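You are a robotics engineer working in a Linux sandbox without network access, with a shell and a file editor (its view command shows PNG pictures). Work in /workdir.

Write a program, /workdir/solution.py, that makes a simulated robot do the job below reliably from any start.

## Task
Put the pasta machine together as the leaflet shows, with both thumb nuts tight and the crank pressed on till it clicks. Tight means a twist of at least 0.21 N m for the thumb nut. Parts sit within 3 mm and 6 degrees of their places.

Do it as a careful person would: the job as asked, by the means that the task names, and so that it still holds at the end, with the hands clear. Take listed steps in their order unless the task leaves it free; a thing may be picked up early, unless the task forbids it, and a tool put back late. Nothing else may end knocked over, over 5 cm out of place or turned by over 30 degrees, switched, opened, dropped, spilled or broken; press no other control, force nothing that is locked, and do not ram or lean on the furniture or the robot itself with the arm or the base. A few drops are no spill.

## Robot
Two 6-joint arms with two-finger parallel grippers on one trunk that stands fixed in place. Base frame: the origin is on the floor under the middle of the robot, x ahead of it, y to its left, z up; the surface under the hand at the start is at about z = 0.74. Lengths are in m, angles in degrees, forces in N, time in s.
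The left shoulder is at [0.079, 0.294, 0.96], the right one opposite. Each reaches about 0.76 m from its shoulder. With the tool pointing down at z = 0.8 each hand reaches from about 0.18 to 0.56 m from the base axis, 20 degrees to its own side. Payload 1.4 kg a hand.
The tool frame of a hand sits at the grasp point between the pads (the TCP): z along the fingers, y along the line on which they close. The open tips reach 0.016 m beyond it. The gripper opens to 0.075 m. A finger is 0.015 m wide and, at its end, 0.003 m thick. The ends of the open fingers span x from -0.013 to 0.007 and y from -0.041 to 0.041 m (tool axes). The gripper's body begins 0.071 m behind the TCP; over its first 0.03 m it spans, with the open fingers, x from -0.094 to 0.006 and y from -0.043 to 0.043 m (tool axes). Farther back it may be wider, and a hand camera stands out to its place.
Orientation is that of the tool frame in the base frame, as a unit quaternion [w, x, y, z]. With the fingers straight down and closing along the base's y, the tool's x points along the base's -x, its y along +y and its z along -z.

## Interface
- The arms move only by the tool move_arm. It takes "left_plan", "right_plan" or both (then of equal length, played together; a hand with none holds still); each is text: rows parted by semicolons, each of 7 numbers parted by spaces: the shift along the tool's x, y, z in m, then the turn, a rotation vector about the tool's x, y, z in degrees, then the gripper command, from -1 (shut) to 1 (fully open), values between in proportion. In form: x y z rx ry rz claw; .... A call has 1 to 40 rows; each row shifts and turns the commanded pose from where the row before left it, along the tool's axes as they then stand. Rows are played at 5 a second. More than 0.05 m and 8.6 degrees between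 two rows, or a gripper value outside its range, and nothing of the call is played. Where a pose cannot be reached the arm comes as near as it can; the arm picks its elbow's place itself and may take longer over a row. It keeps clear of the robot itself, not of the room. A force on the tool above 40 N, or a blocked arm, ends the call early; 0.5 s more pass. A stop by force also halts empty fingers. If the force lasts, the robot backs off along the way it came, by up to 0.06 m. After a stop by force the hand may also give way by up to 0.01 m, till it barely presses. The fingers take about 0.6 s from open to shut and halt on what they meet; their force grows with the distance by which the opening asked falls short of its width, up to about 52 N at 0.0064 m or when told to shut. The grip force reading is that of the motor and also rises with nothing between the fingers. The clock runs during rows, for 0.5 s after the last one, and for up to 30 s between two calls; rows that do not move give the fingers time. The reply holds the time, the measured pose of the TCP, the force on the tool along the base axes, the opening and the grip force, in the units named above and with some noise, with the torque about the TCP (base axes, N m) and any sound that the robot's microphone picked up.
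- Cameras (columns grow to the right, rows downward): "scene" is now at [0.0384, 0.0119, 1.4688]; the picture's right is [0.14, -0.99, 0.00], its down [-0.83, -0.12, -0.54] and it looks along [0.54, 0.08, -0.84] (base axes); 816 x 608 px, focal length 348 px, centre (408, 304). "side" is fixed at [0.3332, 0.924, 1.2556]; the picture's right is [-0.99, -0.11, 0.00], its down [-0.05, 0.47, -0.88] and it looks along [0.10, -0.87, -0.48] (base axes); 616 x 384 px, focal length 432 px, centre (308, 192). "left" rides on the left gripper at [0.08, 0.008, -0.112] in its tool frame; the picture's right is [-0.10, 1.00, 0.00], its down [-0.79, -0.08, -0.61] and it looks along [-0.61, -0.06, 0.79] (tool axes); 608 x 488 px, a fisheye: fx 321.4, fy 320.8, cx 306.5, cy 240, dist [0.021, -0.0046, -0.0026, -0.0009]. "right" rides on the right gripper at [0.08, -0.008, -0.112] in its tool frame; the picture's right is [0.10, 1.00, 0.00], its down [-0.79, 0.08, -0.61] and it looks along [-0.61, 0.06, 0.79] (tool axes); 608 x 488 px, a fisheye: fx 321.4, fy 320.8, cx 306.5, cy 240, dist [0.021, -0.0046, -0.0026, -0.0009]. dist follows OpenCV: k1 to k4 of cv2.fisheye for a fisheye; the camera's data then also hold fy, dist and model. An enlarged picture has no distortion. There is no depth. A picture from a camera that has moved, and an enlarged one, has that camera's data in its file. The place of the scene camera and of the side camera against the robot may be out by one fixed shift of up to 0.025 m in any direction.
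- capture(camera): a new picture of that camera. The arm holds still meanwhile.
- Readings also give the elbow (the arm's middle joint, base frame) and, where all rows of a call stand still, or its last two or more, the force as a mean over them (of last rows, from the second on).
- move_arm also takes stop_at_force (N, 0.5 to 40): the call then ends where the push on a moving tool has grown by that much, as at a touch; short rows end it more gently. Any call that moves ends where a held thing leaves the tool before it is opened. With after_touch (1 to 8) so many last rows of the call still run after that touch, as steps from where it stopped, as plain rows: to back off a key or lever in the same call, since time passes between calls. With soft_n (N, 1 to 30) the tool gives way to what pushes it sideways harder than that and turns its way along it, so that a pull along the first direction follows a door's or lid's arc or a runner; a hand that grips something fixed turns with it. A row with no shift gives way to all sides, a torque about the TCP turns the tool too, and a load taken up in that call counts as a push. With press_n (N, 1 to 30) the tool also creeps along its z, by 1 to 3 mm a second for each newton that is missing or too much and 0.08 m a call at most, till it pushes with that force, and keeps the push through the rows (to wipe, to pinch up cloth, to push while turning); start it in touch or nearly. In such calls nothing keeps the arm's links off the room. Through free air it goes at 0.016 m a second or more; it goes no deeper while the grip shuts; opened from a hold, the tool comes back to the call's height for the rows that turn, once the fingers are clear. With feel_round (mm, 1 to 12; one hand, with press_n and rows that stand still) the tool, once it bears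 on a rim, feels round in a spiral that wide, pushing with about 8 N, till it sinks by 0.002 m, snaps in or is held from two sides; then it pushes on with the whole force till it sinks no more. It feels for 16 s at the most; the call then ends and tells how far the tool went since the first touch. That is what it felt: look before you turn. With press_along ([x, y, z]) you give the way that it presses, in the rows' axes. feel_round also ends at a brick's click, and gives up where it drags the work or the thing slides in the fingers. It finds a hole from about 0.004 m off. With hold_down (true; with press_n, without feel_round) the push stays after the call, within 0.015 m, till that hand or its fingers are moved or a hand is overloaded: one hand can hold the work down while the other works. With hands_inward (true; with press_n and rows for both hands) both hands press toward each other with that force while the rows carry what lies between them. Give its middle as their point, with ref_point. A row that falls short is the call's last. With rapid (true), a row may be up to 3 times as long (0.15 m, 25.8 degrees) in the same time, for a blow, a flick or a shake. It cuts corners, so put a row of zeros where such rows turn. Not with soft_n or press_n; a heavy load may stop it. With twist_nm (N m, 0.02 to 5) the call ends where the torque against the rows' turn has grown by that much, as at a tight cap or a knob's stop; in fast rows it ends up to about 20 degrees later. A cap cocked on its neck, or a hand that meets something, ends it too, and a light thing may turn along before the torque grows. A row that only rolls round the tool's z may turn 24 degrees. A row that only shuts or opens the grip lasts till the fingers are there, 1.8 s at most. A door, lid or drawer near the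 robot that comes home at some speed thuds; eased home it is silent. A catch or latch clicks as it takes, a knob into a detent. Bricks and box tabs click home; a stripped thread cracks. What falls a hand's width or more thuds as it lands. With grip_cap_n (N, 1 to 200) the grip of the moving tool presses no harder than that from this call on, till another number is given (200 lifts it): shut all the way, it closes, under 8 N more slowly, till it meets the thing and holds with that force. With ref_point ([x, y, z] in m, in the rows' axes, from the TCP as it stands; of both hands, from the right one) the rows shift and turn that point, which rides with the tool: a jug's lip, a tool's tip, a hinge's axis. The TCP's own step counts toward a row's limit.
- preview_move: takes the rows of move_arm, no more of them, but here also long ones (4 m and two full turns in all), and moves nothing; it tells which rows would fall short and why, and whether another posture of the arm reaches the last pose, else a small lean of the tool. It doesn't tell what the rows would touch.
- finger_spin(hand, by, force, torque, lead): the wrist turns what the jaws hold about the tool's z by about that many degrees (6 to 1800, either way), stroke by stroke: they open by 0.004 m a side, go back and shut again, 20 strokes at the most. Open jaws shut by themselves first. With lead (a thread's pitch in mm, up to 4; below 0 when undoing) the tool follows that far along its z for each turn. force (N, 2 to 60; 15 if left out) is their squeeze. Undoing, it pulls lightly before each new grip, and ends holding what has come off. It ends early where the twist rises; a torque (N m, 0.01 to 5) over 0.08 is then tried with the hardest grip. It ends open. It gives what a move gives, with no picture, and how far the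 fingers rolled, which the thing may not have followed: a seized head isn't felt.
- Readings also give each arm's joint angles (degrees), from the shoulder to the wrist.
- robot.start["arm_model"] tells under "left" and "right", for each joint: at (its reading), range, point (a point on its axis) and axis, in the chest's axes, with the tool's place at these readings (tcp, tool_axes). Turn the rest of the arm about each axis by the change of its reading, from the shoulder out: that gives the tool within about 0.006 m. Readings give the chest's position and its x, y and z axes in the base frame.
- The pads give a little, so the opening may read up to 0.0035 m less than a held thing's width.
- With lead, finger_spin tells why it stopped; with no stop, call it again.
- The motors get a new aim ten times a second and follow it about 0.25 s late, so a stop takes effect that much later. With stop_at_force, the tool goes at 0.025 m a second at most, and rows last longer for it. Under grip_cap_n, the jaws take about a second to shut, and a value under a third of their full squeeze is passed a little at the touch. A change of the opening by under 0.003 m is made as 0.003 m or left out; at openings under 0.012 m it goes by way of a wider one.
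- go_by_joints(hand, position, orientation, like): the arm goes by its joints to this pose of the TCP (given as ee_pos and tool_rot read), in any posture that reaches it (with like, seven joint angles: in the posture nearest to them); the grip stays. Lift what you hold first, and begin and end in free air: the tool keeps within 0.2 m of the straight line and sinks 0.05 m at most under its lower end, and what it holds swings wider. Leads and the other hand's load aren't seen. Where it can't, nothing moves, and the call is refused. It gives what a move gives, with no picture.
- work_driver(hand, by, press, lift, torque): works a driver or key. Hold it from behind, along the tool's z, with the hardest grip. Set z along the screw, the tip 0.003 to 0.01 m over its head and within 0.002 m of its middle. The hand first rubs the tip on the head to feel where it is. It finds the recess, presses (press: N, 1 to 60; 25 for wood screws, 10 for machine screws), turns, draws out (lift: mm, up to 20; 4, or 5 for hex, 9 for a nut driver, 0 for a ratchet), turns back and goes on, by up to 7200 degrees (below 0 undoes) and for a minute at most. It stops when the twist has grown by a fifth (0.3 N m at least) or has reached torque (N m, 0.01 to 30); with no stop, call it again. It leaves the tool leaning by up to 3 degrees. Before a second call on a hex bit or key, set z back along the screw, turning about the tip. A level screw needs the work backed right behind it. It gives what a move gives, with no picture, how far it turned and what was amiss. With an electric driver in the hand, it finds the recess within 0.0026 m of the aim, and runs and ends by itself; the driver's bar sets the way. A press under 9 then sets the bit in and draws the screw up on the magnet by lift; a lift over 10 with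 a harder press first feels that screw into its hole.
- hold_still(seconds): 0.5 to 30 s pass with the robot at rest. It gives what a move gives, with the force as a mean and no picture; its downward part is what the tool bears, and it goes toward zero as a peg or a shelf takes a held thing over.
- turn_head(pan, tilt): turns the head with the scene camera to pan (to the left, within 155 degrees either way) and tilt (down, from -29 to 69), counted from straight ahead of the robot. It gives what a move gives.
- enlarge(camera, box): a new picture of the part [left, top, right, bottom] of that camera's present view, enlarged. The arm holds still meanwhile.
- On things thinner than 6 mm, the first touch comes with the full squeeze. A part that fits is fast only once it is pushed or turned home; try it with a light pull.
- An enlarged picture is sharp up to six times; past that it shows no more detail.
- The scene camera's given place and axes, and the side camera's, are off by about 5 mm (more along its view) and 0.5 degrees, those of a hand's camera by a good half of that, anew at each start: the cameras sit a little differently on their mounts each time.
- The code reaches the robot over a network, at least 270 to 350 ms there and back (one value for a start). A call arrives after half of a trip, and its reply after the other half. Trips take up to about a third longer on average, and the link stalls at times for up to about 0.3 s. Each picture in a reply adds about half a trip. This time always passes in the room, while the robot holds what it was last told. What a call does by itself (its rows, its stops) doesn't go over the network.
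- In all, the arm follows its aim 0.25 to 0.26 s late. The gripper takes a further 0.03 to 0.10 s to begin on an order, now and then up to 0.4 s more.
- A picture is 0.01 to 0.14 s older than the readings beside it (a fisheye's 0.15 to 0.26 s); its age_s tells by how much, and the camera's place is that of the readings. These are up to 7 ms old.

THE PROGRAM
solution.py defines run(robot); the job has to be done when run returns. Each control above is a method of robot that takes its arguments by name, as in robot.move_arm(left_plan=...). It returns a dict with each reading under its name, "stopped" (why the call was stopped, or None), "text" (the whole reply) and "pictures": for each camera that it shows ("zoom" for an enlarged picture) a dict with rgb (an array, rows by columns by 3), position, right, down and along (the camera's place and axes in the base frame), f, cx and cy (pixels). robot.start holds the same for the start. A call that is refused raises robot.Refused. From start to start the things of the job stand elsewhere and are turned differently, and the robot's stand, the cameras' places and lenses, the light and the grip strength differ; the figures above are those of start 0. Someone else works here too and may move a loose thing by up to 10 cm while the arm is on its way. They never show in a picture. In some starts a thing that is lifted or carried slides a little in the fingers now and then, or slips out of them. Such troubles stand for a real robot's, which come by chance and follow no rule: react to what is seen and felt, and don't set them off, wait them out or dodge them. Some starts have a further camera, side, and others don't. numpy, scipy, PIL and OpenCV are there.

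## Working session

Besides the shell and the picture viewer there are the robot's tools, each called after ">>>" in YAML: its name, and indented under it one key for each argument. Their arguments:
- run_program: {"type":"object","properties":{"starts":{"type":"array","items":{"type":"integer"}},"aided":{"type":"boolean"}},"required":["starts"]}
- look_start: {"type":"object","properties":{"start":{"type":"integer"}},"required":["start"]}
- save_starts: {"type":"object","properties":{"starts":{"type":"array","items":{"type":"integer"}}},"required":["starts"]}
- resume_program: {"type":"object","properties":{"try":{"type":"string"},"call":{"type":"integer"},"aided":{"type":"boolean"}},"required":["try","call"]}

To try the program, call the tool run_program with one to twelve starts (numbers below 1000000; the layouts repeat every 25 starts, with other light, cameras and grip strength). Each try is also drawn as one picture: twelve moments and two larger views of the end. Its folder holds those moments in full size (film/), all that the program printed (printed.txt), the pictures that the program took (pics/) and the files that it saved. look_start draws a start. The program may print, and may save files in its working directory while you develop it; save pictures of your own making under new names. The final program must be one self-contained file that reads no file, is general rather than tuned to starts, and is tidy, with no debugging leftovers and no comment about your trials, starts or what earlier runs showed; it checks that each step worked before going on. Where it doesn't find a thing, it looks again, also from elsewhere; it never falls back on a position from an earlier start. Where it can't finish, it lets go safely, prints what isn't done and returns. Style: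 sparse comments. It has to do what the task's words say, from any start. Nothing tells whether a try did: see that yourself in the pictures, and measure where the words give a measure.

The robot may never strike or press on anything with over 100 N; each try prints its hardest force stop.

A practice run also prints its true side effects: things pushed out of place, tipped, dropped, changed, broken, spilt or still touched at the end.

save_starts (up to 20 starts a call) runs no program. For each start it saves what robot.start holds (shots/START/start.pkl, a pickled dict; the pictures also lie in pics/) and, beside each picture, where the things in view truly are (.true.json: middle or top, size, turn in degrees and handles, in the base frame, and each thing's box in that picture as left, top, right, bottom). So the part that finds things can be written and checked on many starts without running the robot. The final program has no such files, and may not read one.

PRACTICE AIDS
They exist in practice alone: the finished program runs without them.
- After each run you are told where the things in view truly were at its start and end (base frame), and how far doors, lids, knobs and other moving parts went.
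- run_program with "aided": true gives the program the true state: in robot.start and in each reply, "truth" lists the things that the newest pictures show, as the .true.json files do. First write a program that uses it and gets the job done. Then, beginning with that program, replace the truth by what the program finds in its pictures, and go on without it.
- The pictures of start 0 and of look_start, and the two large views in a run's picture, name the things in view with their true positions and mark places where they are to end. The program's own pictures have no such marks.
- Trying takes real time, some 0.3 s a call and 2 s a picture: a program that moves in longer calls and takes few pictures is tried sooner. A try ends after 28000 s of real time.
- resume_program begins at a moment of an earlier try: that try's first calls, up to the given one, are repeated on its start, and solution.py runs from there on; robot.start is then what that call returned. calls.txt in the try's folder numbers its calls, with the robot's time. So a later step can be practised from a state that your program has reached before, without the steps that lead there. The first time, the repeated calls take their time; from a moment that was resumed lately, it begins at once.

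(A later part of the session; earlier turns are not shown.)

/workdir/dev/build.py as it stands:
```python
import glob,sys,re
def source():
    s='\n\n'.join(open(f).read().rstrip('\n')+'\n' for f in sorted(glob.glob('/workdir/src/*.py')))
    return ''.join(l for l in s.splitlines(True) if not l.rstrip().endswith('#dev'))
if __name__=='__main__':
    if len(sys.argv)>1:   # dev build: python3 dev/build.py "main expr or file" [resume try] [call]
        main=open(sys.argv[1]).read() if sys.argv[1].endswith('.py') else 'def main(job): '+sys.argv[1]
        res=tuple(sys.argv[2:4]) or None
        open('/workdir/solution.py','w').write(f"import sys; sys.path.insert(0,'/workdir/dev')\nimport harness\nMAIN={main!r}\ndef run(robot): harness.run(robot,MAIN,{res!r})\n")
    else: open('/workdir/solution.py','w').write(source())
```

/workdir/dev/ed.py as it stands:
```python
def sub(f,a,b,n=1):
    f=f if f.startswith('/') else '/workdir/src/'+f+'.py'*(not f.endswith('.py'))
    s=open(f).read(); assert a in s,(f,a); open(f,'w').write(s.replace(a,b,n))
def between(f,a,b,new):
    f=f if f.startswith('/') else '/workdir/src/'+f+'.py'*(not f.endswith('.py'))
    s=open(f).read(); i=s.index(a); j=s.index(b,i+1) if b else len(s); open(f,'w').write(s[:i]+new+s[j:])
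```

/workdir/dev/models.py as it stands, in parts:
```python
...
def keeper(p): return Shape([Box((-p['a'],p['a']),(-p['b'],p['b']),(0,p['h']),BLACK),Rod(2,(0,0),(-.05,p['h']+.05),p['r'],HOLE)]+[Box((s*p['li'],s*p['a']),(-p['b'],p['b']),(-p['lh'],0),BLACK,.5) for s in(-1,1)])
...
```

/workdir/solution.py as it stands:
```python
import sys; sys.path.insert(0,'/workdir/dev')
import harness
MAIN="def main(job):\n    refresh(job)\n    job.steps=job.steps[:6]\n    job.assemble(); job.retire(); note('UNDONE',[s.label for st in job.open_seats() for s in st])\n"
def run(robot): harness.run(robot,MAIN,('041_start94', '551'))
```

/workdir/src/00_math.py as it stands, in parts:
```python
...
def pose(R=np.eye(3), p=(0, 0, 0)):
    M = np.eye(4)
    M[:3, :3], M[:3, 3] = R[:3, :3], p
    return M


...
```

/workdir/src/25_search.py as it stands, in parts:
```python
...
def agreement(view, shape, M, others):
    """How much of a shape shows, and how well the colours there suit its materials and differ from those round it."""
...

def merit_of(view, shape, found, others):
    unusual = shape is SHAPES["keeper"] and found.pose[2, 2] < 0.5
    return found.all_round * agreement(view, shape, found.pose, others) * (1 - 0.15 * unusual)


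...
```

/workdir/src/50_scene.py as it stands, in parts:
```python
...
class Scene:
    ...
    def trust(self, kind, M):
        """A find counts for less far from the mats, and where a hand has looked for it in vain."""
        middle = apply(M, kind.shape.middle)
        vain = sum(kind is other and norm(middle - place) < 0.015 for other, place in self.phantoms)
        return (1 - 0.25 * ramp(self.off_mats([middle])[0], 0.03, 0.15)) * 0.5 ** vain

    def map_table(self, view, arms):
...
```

```bash
cd /workdir; cat > /tmp/e.py <<'E'
from ed import *
sub('25_search','''def merit_of(view, shape, found, others):
    unusual = shape is SHAPES["keeper"] and found.pose[2, 2] < 0.5
    return found.all_round * agreement(view, shape, found.pose, others) * (1 - 0.15 * unusual)
''','''def plausibility(shape, M):
    """Any dark strip looks like an overturned keeper."""
    return 0.85 if shape is SHAPES["keeper"] and M[2, 2] < 0.5 else 1


def merit_of(view, shape, found, others):
    return found.all_round * agreement(view, shape, found.pose, others) * plausibility(shape, found.pose)
''')
sub('50_scene','''* 0.5 ** vain
''','''* 0.5 ** vain * plausibility(kind.shape, M) ** 2
''')
E
./py /tmp/e.py; cat src/80_fit.py
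```

```text
# ---------------------------------------------------------------- putting a part into its seat

def landmarks(arm, machine, F, place, others):
    """Points round a place in the machine, and the nearest of its edges that the hand's camera sees."""
    lens = arm.lens.placed(arm.camera_at(arm.q))
    points = outline(lens, machine, F, [(hand_shape(arm.opening), arm.pose), *others], step=8).points
    nearest = np.argsort(np.linalg.norm(points - place, axis=1))[:70]
    return apply(F, np.vstack([place + 0.025 * CUBE, points[nearest]]))


class Approach:
    """A held part on its way into a seat, with the frame as this hand's camera places it."""

    def __init__(self, job, arm, seat, option):
        self.job, self.arm, self.seat, self.frame = job, arm, seat, job.scene.frame
        self.tool, self.like, self.load = seat.options.tools[option], seat.options.parts[option], arm.load

    @property
    def place(self):
        return self.seat.kind.nearest(self.like, self.tool @ self.load.pose)

    def aim(self, distance, aside=np.zeros(3), yaw=0):
        """The tool pose that holds the part at a distance from its seat."""
        turned = turn(self.seat.way, yaw, self.like[:3, 3])
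        return self.frame @ shift(self.seat.way * distance + aside) @ turned @ self.place @ inv(self.load.pose)

    def offset(self):
        """How far the part is from its seat along the way in, and how far to the side."""
        away = (inv(self.frame) @ self.arm.pose @ self.load.pose)[:3, 3] - self.like[:3, 3]
        return away @ self.seat.way, away - (away @ self.seat.way) * self.seat.way

    def shortfall(self):
        """How far from its seat the part stays because the fingers, as they hold it, come to rest on the machine."""
        scene, levels = self.job.scene, np.arange(0, self.seat.entry + 0.014, MM)
        tools = scene.frame @ inv(self.frame) @ np.array([self.aim(level) for level in levels])
        points = scene.points(apply(scene.frame, self.like[:3, 3]), self.load.part)
        return (levels + MM)[clearance(tools, self.load.width, self.load.width, points) < 0].max(initial=0)

    def look(self, first=False):
        """Measures anew where the machine stands and how the part sits in the hand."""
        arm, part = self.arm, self.arm.load.part
        machine, others = self.job.scene.machine(self.frame)
        around = landmarks(arm, machine, self.frame, self.seat.back(self.seat.entry)[:3, 3], [part.body, *others])
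        view, hand = arm.look(np.vstack([around, padded(part.kind.shape, arm.pose @ arm.load.pose, 5 * MM)]))
        self.job.study_load(arm, view, [(machine, self.frame), *others])
        self.load, doubt = arm.load, 1 + lean_of(arm.pose) / 20
        spread = np.r_[8, 8, doubt, [0.3 * doubt] * 2, 1.5] if first else doubt * np.array([0.5, 0.5, 0.3, 0.1, 0.1, 0.3])
        reach = 0.015 if first else 3 * MM
        found = refine(view, machine, self.frame, spread, [hand, part.body, *others], reach, 1.2 * MM, 0.3 * first)
        seat = self.seat.pose[:3, 3]  #dev
        show("aim", view, [(machine, found.pose), part.body], [hand, *others], found.support, (apply(found.pose, seat) - apply(self.frame, seat)) / MM, np.degrees(logm(found.pose @ inv(self.frame))))  #dev
        if found.support > 0.25:
            self.frame = found.pose
        elif first:
            raise Trouble("the frame is not where it was")

    def line_up(self):
        job, arm, entry = self.job, self.arm, self.seat.entry
        note("shortfall", self.shortfall() / MM)  #dev
        if self.shortfall() > 0.6 * entry:
            raise Trouble(f"the {self.seat.label} sits badly in the hand")
        back = self.frame[:3, :3] @ self.seat.side_step + 0.025 * Z
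        job.travel(arm, job.backed(arm, self.aim(entry + 0.014), back, arm.opening), 3 * MM)
        self.look(True)
        job.scene.set_frame(self.frame)
        arm.go(self.aim(entry + 0.014), 1.5 * MM)
        arm.go(self.aim(entry + 6 * MM), MM, 0.004, 2)
        note("hover", self.offset()[0] / MM, self.offset()[1] / MM, arm.sag)  #dev
        self.look()
        mark(job, "hover", approach=self)  #dev

    def advance(self, *legs, step=0.004, push=0):
        poses, path = [self.arm.pose, *(self.aim(*leg) for leg in legs)], []
        for start, end in zip(poses, poses[1:]):
            path += list(self.arm.straight(end, step, start))
        force = (-push * self.frame[:3, :3] @ self.seat.way, self.load.pose[:3, 3])
        stopped = self.arm.follow(path, [[force]] * len(path))
        self.job.check_load(self.arm)
        if stopped:
            raise Trouble(f"the {self.arm.name} arm was stopped: {stopped}")
        return self.offset()

    def shove(self, level, aside):
        """Bears on the part a little harder, and rocks it."""
        round_about = [aside + 3 * MM * unit(spiral(i, self.seat.way)) for i in range(1, 5)]
        return self.advance(*((level - 3 * MM, side) for side in (*round_about, aside)), step=0.008, push=3)

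    def feed(self, level):
        """Pushes the part in gently; where it is caught, shoves it, or lifts it and tries a little to the side."""
        stroke, misses, lag, home = 8 * MM, 0, np.zeros(3), 1.2 * self.seat.stop + 2.2 * MM + 0.8 * self.shortfall()
        for _ in range(19):
            aside, yaw = 0.62 * MM * spiral(misses, self.seat.way), 0.3 * np.sqrt(misses) * np.sin(1.7 * misses)
            goal, lifts = max(level - stroke, -5 * MM), [(level + 5 * MM, aside + lag, yaw)] * (stroke < 0.01)
            level, landed = self.advance(*lifts, (goal, aside + lag, yaw))
            note("peck", misses, goal / MM, "->", level / MM, aside / MM, landed / MM, np.degrees(logm(inv(self.frame) @ self.arm.pose @ self.arm.load.pose @ inv(self.place))))  #dev
            caught = level > goal + 3.5 * MM
            if level < home + 2 * MM or (caught and misses % 2):
                before, (level, beside) = level, self.shove(level, landed)
                note("shove", level / MM, beside / MM)  #dev
                if level < before - 4 * MM:
                    caught, lag = False, beside - aside
            if level < home or (caught and misses % 4 == 3):
                near = level < home  #dev
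                self.look()
                level = self.offset()[0]
                note("home?" if near else "level", level / MM, self.offset()[1] / MM)  #dev
                if level < home + 0.6 * MM:
                    return
            stroke, misses = 7 * MM if caught else 0.018, misses + caught
            lag = lag + 0.4 * caught * np.clip(aside - landed, -1.5 * MM, 1.5 * MM)
        raise Trouble(f"the {self.seat.label} does not go in")

    def thread(self):
        """Sets a nut on its stud and turns it a little, until a light pull no longer lifts it."""
        above = self.seat.entry + 4 * MM
        start, end = max(((12, -12), (24, 0), (0, -24), (4, -4)), key=lambda yaws: min(3, *self.arm.solve(
            np.array([self.aim(above, yaw=yaw) for yaw in yaws]))[1]))
        for misses in range(12):
            aside = 0.8 * MM * spiral(misses)
            down = self.advance((above, aside, start), (MM, aside, start), (MM, aside, end), step=0.003)[0]
            up = self.advance((down + 9 * MM, aside, end))[0]
            note("thread", misses, down / MM, up / MM, self.offset()[1] / MM)  #dev
            if up < down + 3.5 * MM and down < self.seat.entry - 2 * MM:
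                return
            if misses % 3 == 2:
                self.look()
        raise Trouble(f"the {self.seat.label} does not take")

    def lower(self):
        """Leads the crank's handle down in a light grip; left to swing, the crank would creep off its shaft."""
        arm, scene, inward = self.arm, self.job.scene, -self.frame[:3, 0]
        tool, points = shift(2 * MM * inward) @ arm.pose, scene.points(arm.pose[:3, 3], self.load.part)
        ways = [lowered(arm, tool, tool @ self.load.pose, tilt, np.linspace(0, 1, 17)[1:], points) for tilt in TILTS]
        tools = max((tools[:np.cumprod(free).sum()] for tools, free in ways), key=len)
        note("lower", [np.cumprod(free).sum() for _, free in ways])  #dev
        if len(tools):
            arm.grip(0, 7)
            stopped = arm.follow(arm.joints(tools), [[(3 * inward, np.zeros(3))]] * len(tools))
            note("lowered", stopped, untwist(inv(tools[-1]) @ arm.pose)[:3] / MM, np.degrees(untwist(inv(tools[-1]) @ arm.pose)[3:]), arm.opening / MM, arm.value("finger_force"))  #dev
            show("lowered", arm.look()[0], [])  #dev

    def insert(self, begun):
        """Feeds the part in, if need be a second time; a part that slips out here may still be in its seat."""
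        for last in (False, True):
            if last or not begun:
                self.line_up()
            try:
                if self.seat.kind.name == "nut":
                    return self.thread()
                self.feed(min(self.offset()[0], self.seat.entry + MM))
                return self.lower() if self.seat.kind.name == "crank" else None
            except Trouble:
                if not self.arm.load:
                    self.job.scene.parts.append(self.load.part)
                    return
                self.advance((self.seat.entry + 0.014, self.offset()[1]))
                if last:
                    raise


class Fitter(Handler):
    def mount(self, arm, seat, option):
        """Puts the held part into its seat, lets go and looks; if it is not home, takes it once more."""
        approach, part, clicks = Approach(self, arm, seat, option), arm.load.part, self.link.clicks
        for again in (False, True):
            approach.insert(again)
            load, arm.load, crank, short = approach.load, None, seat.kind.name == "crank", approach.shortfall()
            arm.follow([arm.q])
            part.seat, seat.part = seat.pose if crank else approach.place, part
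            seat.fast = not seat.stop or (crank and self.link.clicks > clicks)
            self.scene.set_frame(approach.frame)
            self.let_go(arm, 0.04 if crank else load.width + FREE_GAP + MM)
            G, M = self.confirm(arm, seat)
            if again or seat.stop or seat.holds(M, part.seat):
                return
            note("AGAIN", seat.label)  #dev
            tool = G @ shift(short * seat.way) @ M @ inv(load.pose)
            try:
                self.grasp(arm, part, tool, load.width + 2 * MM)
            except Trouble:
                self.confirm(arm, seat)
                return
            part.seat, seat.part, seat.fast = None, None, False
            arm.load = load._replace(pose=self.squared(inv(arm.pose) @ G @ M, load.pose))
            approach.load, approach.frame = arm.load, G

    def confirm(self, arm, seat):
        """Inspects a fitted part, if need be from farther off; a seat that is plainly empty counts as empty again."""
        expected = 0.6 * seat.stop * (not seat.fast)
        absent, present = (0.22, 0.33) if seat.kind.round or seat.stop else (0.36, 0.45)
        for back in (0, 0.04):
            if back:
                self.withdraw(arm, -back * arm.pose[:3, 2])
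            G, M, support = self.inspect(arm, seat, expected)
            if support > present:
                return G, M
        if support < absent:
            self.scene.parts.remove(seat.part)
            seat.part, seat.fast = None, False
            raise Trouble(f"the {seat.label} is not in its seat")
        return G, seat.part.seat

    def inspect(self, arm, seat, expected=0.0):
        """The frame's pose and a fitted part's pose in it by the hand's camera, and their support (NaN if hidden)."""
        part, shape, F = seat.part, seat.kind.shape, self.scene.frame
        machine, others = self.scene.machine(F, part)
        crank = seat.kind.name == "crank"
        places, play = shift(seat.way * expected) @ part.seat @ spin(0, np.arange(0, 360, 30 if crank else 360)), 1 + crank
        around = landmarks(arm, machine, F, seat.pose[:3, 3], [(shape, F @ places[0]), *others])
        view, hand = arm.look(np.vstack([around, *(padded(shape, F @ place, 5 * MM) for place in places)]))
        spread = (3, 3, play ** 2 / 2, 0.2, 0.2, 1)
        G = refine(view, machine, F, spread, [hand, (shape, F @ places[0]), *others], 5 * MM * play, 1.2 * MM).pose
        others, fits = [hand, (machine, G), *self.scene.machine(G, part)[1]], []
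        for place in places:
            fits.append(refine(view, shape, G @ place, play * np.r_[1.5, 1.5, 2.5, 3, 3, 3], others, 6 * MM * play, MM, 0.4))
            if fits[-1].support > 0.35:
                break
        found = max(fits, key=lambda found: found.support)
        M = seat.kind.nearest(inv(G) @ found.pose, part.seat)
        show("seated", view, [(shape, found.pose), (machine, G)], [hand, *others[2:]], seat.label, found.support, (M - part.seat)[:3, 3] / MM, np.degrees(logm(M @ inv(part.seat))), in_view(view, shape, G @ places[0], [], others))  #dev
        return G, M, found.support if in_view(view, shape, G @ places[0], [], others) > 0.2 else np.nan

    def stroke_for(self, seat):
        """The arm, and the tool poses in the frame, for the longest stroke that turns a nut clockwise."""
        scene, best = self.scene, (0, None, None)
        points = scene.points(apply(scene.frame, seat.pose[:3, 3]), seat.part)
        for G, width, _ in grips_at((0, 0, 11.5), Y, 27, np.arange(-45, 46, 7.5), {10: 0}):
            G = shift(max(3.5 * MM - extremes(G[None], width)[0, :8, 2].min(), 0) * Z) @ G
            tools = seat.pose @ spin(2, np.arange(0, -360, -7.5)) @ G
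            free = clearance(scene.frame @ tools, width, width + 0.016, points) > 2 * MM
            for arm in self.arms:
                ok = np.tile(free & (arm.solve(scene.frame @ tools)[1] > 4), 2)
                for good, run in itertools.groupby(range(len(ok)), ok.__getitem__):
                    run = np.array(list(run)) % len(tools)
                    worth = good * min(len(run), 27) * (1 - lean_of(G) / 90) / (1 + norm(arm.pose[:3, 3] - seat.part.middle))
                    if worth > best[0] and len(run) > 2:
                        best = (worth, arm, tools[run[max(len(run) - 27, 0) // 2:][:27]])
        if best[1] is None:
            raise Trouble(f"no hand can turn the {seat.label}")
        return best[1:]

    def tighten(self, seat):
        """Runs a nut down stroke by stroke, until the wrist's give shows about 0.45 N m or the fingers slip."""
        arm, tools = self.stroke_for(seat)
        wide, middle = 0.043, len(tools) // 2
        note("stroke", arm.name, len(tools) * 7.5, lean_of(tools[0]))  #dev
        arm.set_opening(wide)
        self.travel(arm, self.backed(arm, self.scene.frame @ tools[middle], 0.04 * Z, wide), 3 * MM)
        G, M, support = self.inspect(arm, seat, 3 * MM)
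        centre = np.clip((M - seat.pose)[:3, 3], -MM, MM) * (X + Y) * (support > 0.35)
        path = arm.joints(G @ shift(centre) @ tools)
        arm.go(arm.tool_at(path[middle]), step=0.012)
        at, turned, strained, torque, peak = middle, 0, 0, 0.0, 0.0
        while turned < 2900 and strained < 150 and peak < 0.45:
            arm.run(path[at::-1], 1.5 * MM, 2)
            arm.grip(0)
            if not 0.022 < arm.opening < 0.030:
                self.let_go(arm, wide)
                raise Trouble(f"the {seat.label} was not gripped")
            at = 0
            while at < len(path) - 1 and strained < 150 and peak < 0.45:
                steps = path[at + 1:at + (3 if torque > 0.15 else 6)]
                arm.follow(steps)
                at, turned, torque = at + len(steps), turned + 7.5 * len(steps), arm.twist() / -tools[0, 2, 2]
                note("turn", turned, torque, arm.opening / MM, arm.value("ft_torque")[2], (arm.pose - arm.tool_at(path[at]))[:3, 3] / MM)  #dev
                if turned > 900 or torque > 0.3:
                    peak, strained = max(peak, torque), strained + 7.5 * len(steps) * bool(strained or torque > 0.22)
            arm.grip(wide)
        self.let_go(arm, wide)
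        _, M, support = self.inspect(arm, seat)
        note("tightened", turned, strained, peak)  #dev
        if peak < 0.3 or (support > 0.35 and (M - seat.pose)[2, 3] > 3.8 * MM):
            raise Trouble(f"the {seat.label} is not tight")
        seat.fast = True

    def poke(self, pokes, arm, others=()):
        """The cost of the arm's best way to push, and its tool pose in the frame."""
        scene, F = self.scene, self.scene.frame
        tools, costs = F @ pokes.tools, pokes.costs(arm, F[None], scene.fixtures)[0]
        around = gather([*scene.fixtures, *(part.body for part in scene.loose()), *others], F[:3, 3], 0, 0.6, scene.cloth)
        few = np.argsort(costs + scene.shunned(tools))[:min(np.isfinite(costs).sum(), 60)]
        for rank, i in enumerate(few):
            bodies = arm.bodies(arm.solve(tools[i])[0])[1:]
            room = min(shape.distance(apply(inv(M), around)).min() for shape, M in bodies)
            if room > (0.04 if others else 0.012):
                return costs[i] + rank / 20, pokes.tools[i]
        return np.inf, None

    def brace(self, arm, other):
        """Holds the machine down with the shut fingers, if they can get at it beside the other arm."""
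        tool = self.poke(BRACES, arm, other.bodies())[1]
        if tool is None:
            return False
        T = self.scene.frame @ tool
        arm.set_opening(0)
        self.move(arm, self.backed(arm, T, 0.03 * Z, 0), 2 * MM, other.bodies())
        arm.touch(T, -Z, 6 * MM)
        q = arm.q
        for share in (0.5, 1):
            stopped = arm.bear(q, share * BRACES.force)
            note("brace", arm.name, share, stopped, (arm.pose - T)[:3, 3] / MM, arm.value("ft_force"))  #dev
        return True

    def poise(self, pokes, seat):
        """Sets the finger tips of the best placed hand on a fitted part; gives the arm, its pose, and the way back."""
        scene, ways = self.scene, [self.poke(pokes, arm) for arm in self.arms]
        side = int(np.argmin([cost for cost, _ in ways]))
        arm, tool, back = self.arms[side], ways[side][1], -unit(pokes.force)
        if tool is None:
            raise Trouble(f"no hand can push the {seat.label} home")
        scene.failures.append(scene.frame @ tool)
        before = shift((seat.stop + 0.012) * back) @ tool
        arm.set_opening(pokes.opening or FULL_GAP)
        self.travel(arm, self.backed(arm, scene.frame @ before, scene.frame[:3, :3] @ back * 0.028, pokes.opening), 3 * MM)
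        G = self.confirm(arm, seat)[0] if seat.stop else self.inspect(arm, seat)[0]
        arm.grip(pokes.opening)
        arm.go(G @ before, 1.5 * MM, 0.012)
        arm.touch(G @ tool, -G[:3, :3] @ back, 2 * MM)
        return arm, G @ tool, G[:3, :3] @ back

    def nudge(self, seat):
        """Pushes a gear back against its plate, in case it has crept along its shaft."""
        pokes = NUDGES[seat.label]
        arm, T, out = self.poise(pokes, seat)
        before = arm.pose  #dev
        arm.bear(arm.q, -norm(pokes.force) * out)
        note("nudged", seat.label, arm.name, lean_of(T), *(((P - T)[:3, 3] @ self.scene.frame[:3, :3]) / MM for P in (before, arm.pose)))  #dev
        self.ease(arm, out)

    def press(self, seat):
        """Pushes the crank on with the finger tips, ever harder, until it clicks."""
        clicks, braced = self.link.clicks, False
        arm, T, out = self.poise(PRESSES, seat)
        other = self.arms[arm is self.arms[0]]
        try:
            braced = self.brace(other, arm)
            for force in range(6, 44, 3):
                away = (arm.pose - T)[:3, 3]
                if self.link.clicks > clicks or norm(np.cross(away, out)) > 9 * MM or away @ out < -0.018:
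                    break
                stopped = arm.bear(arm.joints(shift(away @ out * out) @ T), -force * out)
                note("press", force, stopped, (arm.pose - T)[:3, 3] @ self.scene.frame[:3, :3] / MM, self.link.clicks, arm.value("ft_force") @ self.scene.frame[:3, :3], (arm.command - arm.read))  #dev
                if stopped:
                    break
        finally:
            seat.fast = self.link.clicks > clicks
            self.ease(arm, out)
            if braced:
                self.ease(other, Z)
        arm.grip(FULL_GAP)  #dev
        self.inspect(arm, seat)  #dev
        if not seat.fast:
            raise Trouble("the crank has not clicked")
```

```bash
cd /workdir; python3 dev/build.py "job.assemble(); job.retire(); note('UNDONE',[s.label for st in job.open_seats() for s in st])"; df -h /workdir | tail -1; du -sh runs
```

```text
/dev/vda        252G   24G   58G  30% /
21G	runs
```

>>> run_program:
  starts: [100,101,102,106,108,109,113,119]

```text
start 100: the program ran to its end; ended at 1979 s after 1068 calls; force stops 0; side effects: none; picture: runs/043_start100/film.png
truly, at the start (base frame, m): pasta machine frame middle [0.523, 0.063, 0.823], turned -84.0 degrees; drive roller middle [0.452, 0.382, 0.769], turned 1.0 degrees; smooth roller middle [0.514, 0.39, 0.769], turned 1.0 degrees; grooved roller middle [0.576, 0.391, 0.769], turned 1.0 degrees; grooved roller middle [0.638, 0.392, 0.769], turned 1.0 degrees; gear middle [0.372, 0.493, 0.764], turned 1.0 degrees; gear middle [0.373, 0.441, 0.764], turned 1.0 degrees; gear middle [0.374, 0.389, 0.764], turned 1.0 degrees; gear middle [0.375, 0.337, 0.764], turned 1.0 degrees; bearing block middle [0.562, -0.267, 0.763], turned -104.0 degrees; bearing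 block middle [0.412, -0.158, 0.763], turned 140.0 degrees; bearing block middle [0.34, -0.199, 0.763], turned 123.0 degrees; bearing block middle [0.35, -0.097, 0.754], turned 16.0 degrees; keeper bar middle [0.611, -0.121, 0.756], turned -117.0 degrees; keeper bar middle [0.674, -0.321, 0.756], turned 156.0 degrees; feed table middle [0.482, -0.18, 0.763], turned -90.0 degrees
truly, at the end (base frame, m): pasta machine frame middle [0.44, 0.062, 0.823], turned -99.0 degrees; drive roller middle [0.453, 0.039, 0.82], turned 171.0 degrees; smooth roller middle [0.454, 0.045, 0.851], turned -9.0 degrees; grooved roller middle [0.384, 0.055, 0.82], turned -9.0 degrees; grooved roller middle [0.383, 0.055, 0.851], turned -9.0 degrees; gear middle [0.466, 0.124, 0.85], turned -9.0 degrees; gear middle [0.395, 0.134, 0.85], turned -9.0 degrees; gear middle [0.467, 0.124, 0.82], turned 171.0 degrees; gear middle [0.396, 0.134, 0.82], turned -9.0 degrees; bearing block middle [0.393, 0.121, 0.872], turned -98.0 degrees; bearing block middle [0.444, -0.021, 0.872], turned 81.0 degrees; bearing block middle [0.373, -0.01, 0.872], turned 81.0 degrees; bearing block middle [0.465, 0.11, 0.872], turned 82.0 degrees; keeper bar middle [0.409, -0.016, 0.889], turned -99.0 degrees; keeper bar middle [0.43, 0.115, 0.889], turned 82.0 degrees; feed table middle [0.514, 0.035, 0.829], turned -99.0 degrees
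Setback: the block was not gripped.
Setback: the guard was not gripped.
Setback: out of the right arm's reach.

start 101: the program ran to its end; ended at 1990 s after 1011 calls; force stops 0; side effects: none; picture: runs/043_start101/film.png
truly, at the start (base frame, m): pasta machine frame middle [0.466, 0.189, 0.823], turned -36.0 degrees; drive roller middle [0.354, 0.496, 0.769], turned 0.0 degrees; smooth roller middle [0.416, 0.503, 0.769], turned 0.0 degrees; grooved roller middle [0.478, 0.503, 0.769], turned 0.0 degrees; grooved roller middle [0.54, 0.503, 0.769], turned 0.0 degrees; gear middle [0.276, 0.608, 0.764], turned 0.0 degrees; gear middle [0.276, 0.556, 0.764], turned 0.0 degrees; gear middle [0.276, 0.504, 0.764], turned 0.0 degrees; gear middle [0.276, 0.452, 0.764], turned 0.0 degrees; bearing block middle [0.28, -0.145, 0.763], turned 6.0 degrees; bearing block middle [0.329, -0.138, 0.763], turned -58.0 degrees; bearing block middle [0.25, -0.264, 0.763], turned 51.0 degrees; bearing block middle [0.467, -0.066, 0.763], turned 129.0 degrees; keeper bar middle [0.568, -0.027, 0.756], turned 124.0 degrees; keeper bar middle [0.503, -0.113, 0.756], turned -90.0 degrees; feed table middle [0.382, -0.08, 0.763], turned -90.0 degrees
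truly, at the end (base frame, m): pasta machine frame middle [0.359, 0.157, 0.823], turned -99.0 degrees; drive roller middle [0.373, 0.134, 0.82], turned 171.0 degrees; smooth roller middle [0.374, 0.14, 0.851], turned 171.0 degrees; grooved roller middle [0.303, 0.15, 0.82], turned -9.0 degrees; grooved roller middle [0.302, 0.15, 0.851], turned -9.0 degrees; gear middle [0.387, 0.218, 0.82], turned -9.0 degrees; gear middle [0.387, 0.218, 0.85], turned -9.0 degrees; gear middle [0.315, 0.229, 0.85], turned -9.0 degrees; gear middle [0.316, 0.229, 0.82], turned -9.0 degrees; bearing block middle [0.314, 0.216, 0.872], turned 80.0 degrees; bearing block middle [0.291, 0.086, 0.872], turned -99.0 degrees; bearing block middle [0.385, 0.204, 0.872], turned 81.0 degrees; bearing block middle [0.363, 0.074, 0.872], turned -99.0 degrees; keeper bar middle [0.326, 0.08, 0.889], turned 80.0 degrees; keeper bar middle [0.35, 0.211, 0.889], turned -99.0 degrees; feed table middle [0.432, 0.129, 0.829], turned -99.0 degrees
Setback: no way to fit the guard.
Setback: the crank lies otherwise than planned for.

start 102: the program ran to its end; ended at 1881 s after 970 calls; force stops 0; side effects: none; picture: runs/043_start102/film.png
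truly, at the start (base frame, m): pasta machine frame middle [0.457, 0.236, 0.823], turned 33.0 degrees; drive roller middle [0.436, 0.531, 0.769], turned 2.0 degrees; smooth roller middle [0.498, 0.54, 0.769], turned 2.0 degrees; grooved roller middle [0.56, 0.542, 0.769], turned 2.0 degrees; grooved roller middle [0.622, 0.544, 0.769], turned 2.0 degrees; gear middle [0.354, 0.64, 0.764], turned 2.0 degrees; gear middle [0.356, 0.588, 0.764], turned 2.0 degrees; gear middle [0.358, 0.536, 0.764], turned 2.0 degrees; gear middle [0.36, 0.484, 0.764], turned 2.0 degrees; bearing block middle [0.295, 0.052, 0.754], turned 42.0 degrees; bearing block middle [0.37, -0.063, 0.763], turned -47.0 degrees; bearing block middle [0.311, -0.002, 0.763], turned -162.0 degrees; bearing block middle [0.309, -0.133, 0.763], turned 160.0 degrees; keeper bar middle [0.559, -0.009, 0.756], turned -92.0 degrees; keeper bar middle [0.61, -0.095, 0.756], turned -60.0 degrees; feed table middle [0.438, -0.059, 0.763], turned -92.0 degrees
truly, at the end (base frame, m): pasta machine frame middle [0.394, 0.219, 0.823], turned -95.0 degrees; drive roller middle [0.409, 0.197, 0.82], turned -5.0 degrees; smooth roller middle [0.498, 0.539, 0.769], turned 2.0 degrees; grooved roller middle [0.339, 0.209, 0.82], turned -5.0 degrees; grooved roller middle [0.453, 0.539, 0.764], turned 2.0 degrees; gear middle [0.358, 0.64, 0.764], turned -178.0 degrees; gear middle [0.359, 0.588, 0.764], turned -178.0 degrees; gear middle [0.36, 0.536, 0.764], turned -178.0 degrees; gear middle [0.363, 0.484, 0.764], turned -178.0 degrees; bearing block middle [0.295, 0.052, 0.754], turned 42.0 degrees; bearing block middle [0.37, -0.063, 0.763], turned -47.0 degrees; bearing block middle [0.311, -0.002, 0.763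], turned -162.0 degrees; bearing block middle [0.309, -0.133, 0.763], turned 160.0 degrees; keeper bar middle [0.559, -0.009, 0.756], turned -92.0 degrees; keeper bar middle [0.61, -0.095, 0.756], turned -60.0 degrees; feed table middle [0.438, -0.059, 0.763], turned -92.0 degrees
Setback: the left arm was stopped: stopped in row 2 (left hand): the held thing left the tool; the commanded pose is now the measured one.
Setback: the grooved roller has slipped out of the hand.
Setback: the left arm was stopped: something is in its way.
Setback: the left arm was stopped: stopped in row 4 (left hand): the held thing left the tool; the commanded pose is now the measured one.
Setback: the grooved roller has slipped out of the hand.
Setback: the left arm was stopped: something is in its way.
Setback: the left arm was stopped: something is in its way.
Setback: the left arm was stopped: something is in its way.
Setback: the left arm was stopped: something is in its way.
Setback: the left arm was stopped: something is in its way.
Setback: the lower front roller does not go in.
Setback: the lower front roller does not go in.
Setback: the lower front roller does not go in.
Setback: the lower front roller does not go in.
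Setback: the grooved roller does not come to rest.
Setback: the grooved roller does not come to rest.
Setback: the grooved roller does not come to rest.

start 106: the program ran to its end; ended at 1906 s after 961 calls; force stops 0; side effects: none; picture: runs/043_start106/film.png
truly, at the start (base frame, m): pasta machine frame middle [0.432, 0.09, 0.823], turned -86.0 degrees; drive roller middle [0.361, 0.392, 0.769], turned -1.0 degrees; smooth roller middle [0.423, 0.397, 0.769], turned -1.0 degrees; grooved roller middle [0.485, 0.395, 0.769], turned -1.0 degrees; grooved roller middle [0.547, 0.393, 0.769], turned -1.0 degrees; gear middle [0.286, 0.505, 0.764], turned -1.0 degrees; gear middle [0.285, 0.453, 0.764], turned -1.0 degrees; gear middle [0.283, 0.401, 0.764], turned -1.0 degrees; gear middle [0.282, 0.349, 0.764], turned -1.0 degrees; bearing block middle [0.493, -0.098, 0.754], turned 172.0 degrees; bearing block middle [0.344, -0.235, 0.763], turned 60.0 degrees; bearing block middle [0.444, -0.073, 0.751], turned -3.0 degrees; bearing block middle [0.259, -0.365, 0.763], turned 143.0 degrees; keeper bar middle [0.57, -0.099, 0.754], turned 152.0 degrees; keeper bar middle [0.526, -0.194, 0.756], turned 85.0 degrees; feed table middle [0.362, -0.139, 0.76], turned -137.0 degrees
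truly, at the end (base frame, m): pasta machine frame middle [0.335, 0.037, 0.823], turned 105.0 degrees; drive roller middle [0.313, 0.053, 0.82], turned 15.0 degrees; smooth roller middle [0.314, 0.047, 0.851], turned 15.0 degrees; grooved roller middle [0.384, 0.067, 0.851], turned -165.0 degrees; grooved roller middle [0.383, 0.067, 0.82], turned -165.0 degrees; gear middle [0.405, -0.01, 0.85], turned 15.0 degrees; gear middle [0.335, -0.03, 0.85], turned 15.0 degrees; gear middle [0.404, -0.01, 0.82], turned 15.0 degrees; gear middle [0.335, -0.03, 0.82], turned -165.0 degrees; bearing block middle [0.366, 0.13, 0.872], turned -75.0 degrees; bearing block middle [0.332, -0.017, 0.872], turned 106.0 degrees; bearing block middle [0.401, 0.003, 0.872], turned -74.0 degrees; bearing block middle [0.297, 0.111, 0.872], turned -75.0 degrees; keeper bar middle [0.333, 0.12, 0.889], turned 105.0 degrees; keeper bar middle [0.367, -0.007, 0.889], turned 106.0 degrees; feed table middle [0.256, 0.031, 0.829], turned -75.0 degrees
Setback: the block lies otherwise than planned for.
Setback: no room for the left arm.

start 108: the program ran to its end; ended at 1876 s after 995 calls; force stops 0; side effects: none; picture: runs/043_start108/film.png
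truly, at the start (base frame, m): pasta machine frame middle [0.511, 0.002, 0.823], turned -5.0 degrees; drive roller middle [0.425, 0.343, 0.769], turned 2.0 degrees; smooth roller middle [0.487, 0.352, 0.769], turned 2.0 degrees; grooved roller middle [0.549, 0.354, 0.769], turned 2.0 degrees; grooved roller middle [0.61, 0.356, 0.769], turned 2.0 degrees; gear middle [0.343, 0.452, 0.764], turned 2.0 degrees; gear middle [0.345, 0.4, 0.764], turned 2.0 degrees; gear middle [0.347, 0.348, 0.764], turned 2.0 degrees; gear middle [0.348, 0.296, 0.764], turned 2.0 degrees; bearing block middle [0.391, -0.267, 0.763], turned -85.0 degrees; bearing block middle [0.326, -0.286, 0.763], turned -55.0 degrees; bearing block middle [0.333, -0.224, 0.763], turned -10.0 degrees; bearing block middle [0.324, -0.415, 0.763], turned -85.0 degrees; keeper bar middle [0.519, -0.189, 0.756], turned 37.0 degrees; keeper bar middle [0.56, -0.273, 0.756], turned -88.0 degrees; feed table middle [0.438, -0.244, 0.763], turned -88.0 degrees
truly, at the end (base frame, m): pasta machine frame middle [0.384, 0.001, 0.823], turned -98.0 degrees; drive roller middle [0.398, -0.022, 0.82], turned 172.0 degrees; smooth roller middle [0.399, -0.016, 0.851], turned -8.0 degrees; grooved roller middle [0.327, -0.007, 0.82], turned 172.0 degrees; grooved roller middle [0.328, -0.007, 0.851], turned -8.0 degrees; gear middle [0.411, 0.062, 0.85], turned -8.0 degrees; gear middle [0.339, 0.072, 0.85], turned -8.0 degrees; gear middle [0.41, 0.062, 0.82], turned 172.0 degrees; gear middle [0.338, 0.072, 0.82], turned 172.0 degrees; bearing block middle [0.337, 0.059, 0.872], turned -98.0 degrees; bearing block middle [0.408, 0.049, 0.872], turned 82.0 degrees; bearing block middle [0.318, -0.071, 0.872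], turned 82.0 degrees; bearing block middle [0.39, -0.082, 0.872], turned 82.0 degrees; keeper bar middle [0.354, -0.076, 0.889], turned 82.0 degrees; keeper bar middle [0.374, 0.055, 0.889], turned -98.0 degrees; feed table middle [0.459, -0.024, 0.829], turned -99.0 degrees
Setback: the nut lies otherwise than planned for.

start 109: the program ran to its end; ended at 7378 s after 2106 calls; force stops 0; side effects: pm grooved0 on the floor; picture: runs/043_start109/film.png
truly, at the start (base frame, m): pasta machine frame middle [0.43, 0.231, 0.823], turned -64.0 degrees; drive roller middle [0.407, 0.553, 0.769], turned 8.0 degrees; smooth roller middle [0.467, 0.569, 0.769], turned 8.0 degrees; grooved roller middle [0.529, 0.578, 0.769], turned 8.0 degrees; grooved roller middle [0.59, 0.586, 0.769], turned 8.0 degrees; gear middle [0.314, 0.653, 0.764], turned 8.0 degrees; gear middle [0.321, 0.601, 0.764], turned 8.0 degrees; gear middle [0.329, 0.55, 0.764], turned 8.0 degrees; gear middle [0.336, 0.498, 0.764], turned 8.0 degrees; bearing block middle [0.385, 0.03, 0.763], turned 23.0 degrees; bearing block middle [0.33, 0.0, 0.763], turned 5.0 degrees; bearing block middle [0.561, 0.062, 0.75], turned -106.0 degrees; bearing block middle [0.392, -0.073, 0.763], turned 69.0 degrees; keeper bar middle [0.579, -0.012, 0.756], turned -93.0 degrees; keeper bar middle [0.628, -0.061, 0.756], turned 95.0 degrees; feed table middle [0.465, 0.001, 0.76], turned 75.0 degrees
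truly, at the end (base frame, m): pasta machine frame middle [0.402, 0.229, 0.823], turned -88.0 degrees; drive roller middle [0.42, 0.207, 0.82], turned 2.0 degrees; smooth roller middle [0.419, 0.215, 0.851], turned 2.0 degrees; grooved roller middle [0.423, 0.06, 0.015], turned -173.0 degrees; grooved roller middle [0.347, 0.213, 0.82], turned 2.0 degrees; gear middle [0.32, 0.653, 0.764], turned -172.0 degrees; gear middle [0.327, 0.602, 0.764], turned -172.0 degrees; gear middle [0.418, 0.294, 0.82], turned 2.0 degrees; gear middle [0.345, 0.292, 0.82], turned 2.0 degrees; bearing block middle [0.385, 0.03, 0.763], turned 23.0 degrees; bearing block middle [0.33, 0.0, 0.763], turned 5.0 degrees; bearing block middle [0.561, 0.062, 0.75], turned -106.0 degrees; bearing block middle [0.392, -0.073, 0.763], turned 69.0 degrees; keeper bar middle [0.579, -0.012, 0.756], turned -93.0 degrees; keeper bar middle [0.628, -0.061, 0.756], turned 95.0 degrees; feed table middle [0.465, 0.001, 0.76], turned 75.0 degrees
Setback: the left arm was stopped: stopped in row 26 (left hand): the held thing left the tool; the commanded pose is now the measured one.
Setback: the grooved roller has slipped out of the hand.
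Setback: the left arm was stopped: something is in its way.
Setback: the left arm was stopped: something is in its way.
Setback: the grooved roller does not come to rest.
Setback: the grooved roller does not come to rest.
Setback: the grooved roller does not come to rest.
Setback: the left arm was stopped: something is in its way.
Setback: the left arm was stopped: something is in its way.
Setback: the grooved roller does not come to rest.
Setback: the grooved roller does not come to rest.
Setback: the grooved roller is not where it was seen.
Setback: the left arm was stopped: something is in its way.
Setback: no grooved roller was found.
Setback: the grooved roller is not where it was seen.
Setback: no grooved roller was found.
Setback: no grooved roller was found.
Setback: no grooved roller was found.
Setback: the grooved roller is not where it was seen.
Setback: the grooved roller is not where it was seen.
Setback: the grooved roller is not where it was seen.
Setback: the grooved roller is not where it was seen.
Setback: the grooved roller is not where it was seen.
Setback: no grooved roller was found.
Setback: no grooved roller was found.

start 113: the program ran to its end; ended at 1501 s after 635 calls; force stops 0; side effects: none; picture: runs/043_start113/film.png
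truly, at the start (base frame, m): pasta machine frame middle [0.336, -0.005, 0.823], turned 24.0 degrees; drive roller middle [0.328, 0.349, 0.769], turned 3.0 degrees; smooth roller middle [0.389, 0.358, 0.769], turned 3.0 degrees; grooved roller middle [0.451, 0.361, 0.769], turned 3.0 degrees; grooved roller middle [0.513, 0.364, 0.769], turned 3.0 degrees; gear middle [0.245, 0.457, 0.764], turned 3.0 degrees; gear middle [0.247, 0.405, 0.764], turned 3.0 degrees; gear middle [0.249, 0.353, 0.764], turned 3.0 degrees; gear middle [0.252, 0.301, 0.764], turned 3.0 degrees; bearing block middle [0.413, -0.376, 0.763], turned 115.0 degrees; bearing block middle [0.171, -0.336, 0.75], turned 175.0 degrees; bearing block middle [0.239, -0.293, 0.763], turned -91.0 degrees; bearing block middle [0.321, -0.308, 0.763], turned -36.0 degrees; keeper bar middle [0.5, -0.167, 0.753], turned -90.0 degrees; keeper bar middle [0.471, -0.299, 0.756], turned 72.0 degrees; feed table middle [0.325, -0.22, 0.763], turned -126.0 degrees
truly, at the end (base frame, m): pasta machine frame middle [0.341, 0.012, 0.823], turned -95.0 degrees; drive roller middle [0.357, -0.012, 0.82], turned -5.0 degrees; smooth roller middle [0.357, -0.005, 0.851], turned 175.0 degrees; grooved roller middle [0.285, 0.001, 0.851], turned -5.0 degrees; grooved roller middle [0.286, 0.002, 0.82], turned -5.0 degrees; gear middle [0.365, 0.074, 0.82], turned -5.0 degrees; gear middle [0.293, 0.081, 0.82], turned 175.0 degrees; gear middle [0.364, 0.075, 0.85], turned -5.0 degrees; gear middle [0.292, 0.081, 0.85], turned 175.0 degrees; bearing block middle [0.292, 0.067, 0.872], turned 85.0 degrees; bearing block middle [0.169, -0.333, 0.75], turned 179.0 degrees; bearing block middle [0.351, -0.07, 0.872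], turned -95.0 degrees; bearing block middle [0.28, -0.064, 0.872], turned 85.0 degrees; keeper bar middle [0.501, -0.167, 0.753], turned -90.0 degrees; keeper bar middle [0.471, -0.298, 0.756], turned 72.0 degrees; feed table middle [0.326, -0.219, 0.763], turned -126.0 degrees
Setback: the right arm was stopped: stopped in row 4 (right hand): the held thing left the tool; the commanded pose is now the measured one.
Setback: the block has slipped out of the hand.
Setback: the block lies otherwise than planned for.
Setback: no room for the right arm.
Setback: no room for the right arm.
Setback: no room for the right arm.
Setback: no room for the right arm.
Setback: no room for the right arm.
Setback: no room for the right arm.
Setback: no room for the right arm.
Setback: the block is not where it was seen.
Setback: the block is not where it was seen.
Setback: no room for the right arm.
Setback: no room for the right arm.

start 119: the program ran to its end; ended at 2213 s after 1149 calls; force stops 0; side effects: none; picture: runs/043_start119/film.png
truly, at the start (base frame, m): pasta machine frame middle [0.559, 0.143, 0.823], turned 174.0 degrees; drive roller middle [0.511, 0.434, 0.769], turned 2.0 degrees; smooth roller middle [0.573, 0.443, 0.769], turned 2.0 degrees; grooved roller middle [0.635, 0.446, 0.769], turned 2.0 degrees; grooved roller middle [0.697, 0.448, 0.769], turned 2.0 degrees; gear middle [0.429, 0.543, 0.764], turned 2.0 degrees; gear middle [0.431, 0.491, 0.764], turned 2.0 degrees; gear middle [0.433, 0.439, 0.764], turned 2.0 degrees; gear middle [0.435, 0.387, 0.764], turned 2.0 degrees; bearing block middle [0.438, -0.193, 0.763], turned -39.0 degrees; bearing block middle [0.456, -0.045, 0.754], turned 147.0 degrees;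 bearing block middle [0.52, -0.098, 0.763], turned -21.0 degrees; bearing block middle [0.472, -0.292, 0.763], turned 11.0 degrees; keeper bar middle [0.702, -0.077, 0.754], turned -149.0 degrees; keeper bar middle [0.679, -0.195, 0.756], turned -90.0 degrees; feed table middle [0.551, -0.192, 0.762], turned 154.0 degrees
truly, at the end (base frame, m): pasta machine frame middle [0.489, 0.137, 0.823], turned -79.0 degrees; drive roller middle [0.51, 0.12, 0.82], turned -169.0 degrees; smooth roller middle [0.509, 0.126, 0.851], turned 11.0 degrees; grooved roller middle [0.438, 0.111, 0.82], turned -169.0 degrees; grooved roller middle [0.439, 0.111, 0.851], turned -169.0 degrees; gear middle [0.424, 0.19, 0.85], turned -169.0 degrees; gear middle [0.423, 0.19, 0.82], turned 11.0 degrees; gear middle [0.494, 0.203, 0.85], turned 11.0 degrees; gear middle [0.494, 0.204, 0.82], turned -169.0 degrees; bearing block middle [0.426, 0.177, 0.872], turned -79.0 degrees; bearing block middle [0.45, 0.047, 0.872], turned 100.0 degrees; bearing block middle [0.497, 0.19, 0.872], turned -80.0 degrees; bearing block middle [0.521, 0.06, 0.872], turned 100.0 degrees; keeper bar middle [0.462, 0.183, 0.889], turned -79.0 degrees; keeper bar middle [0.485, 0.054, 0.889], turned -80.0 degrees; feed table middle [0.568, 0.137, 0.829], turned 100.0 degrees
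Setback: no way to fit the feed table.
Setback: the guard was not gripped.
Setback: no way to fit the feed table.
```

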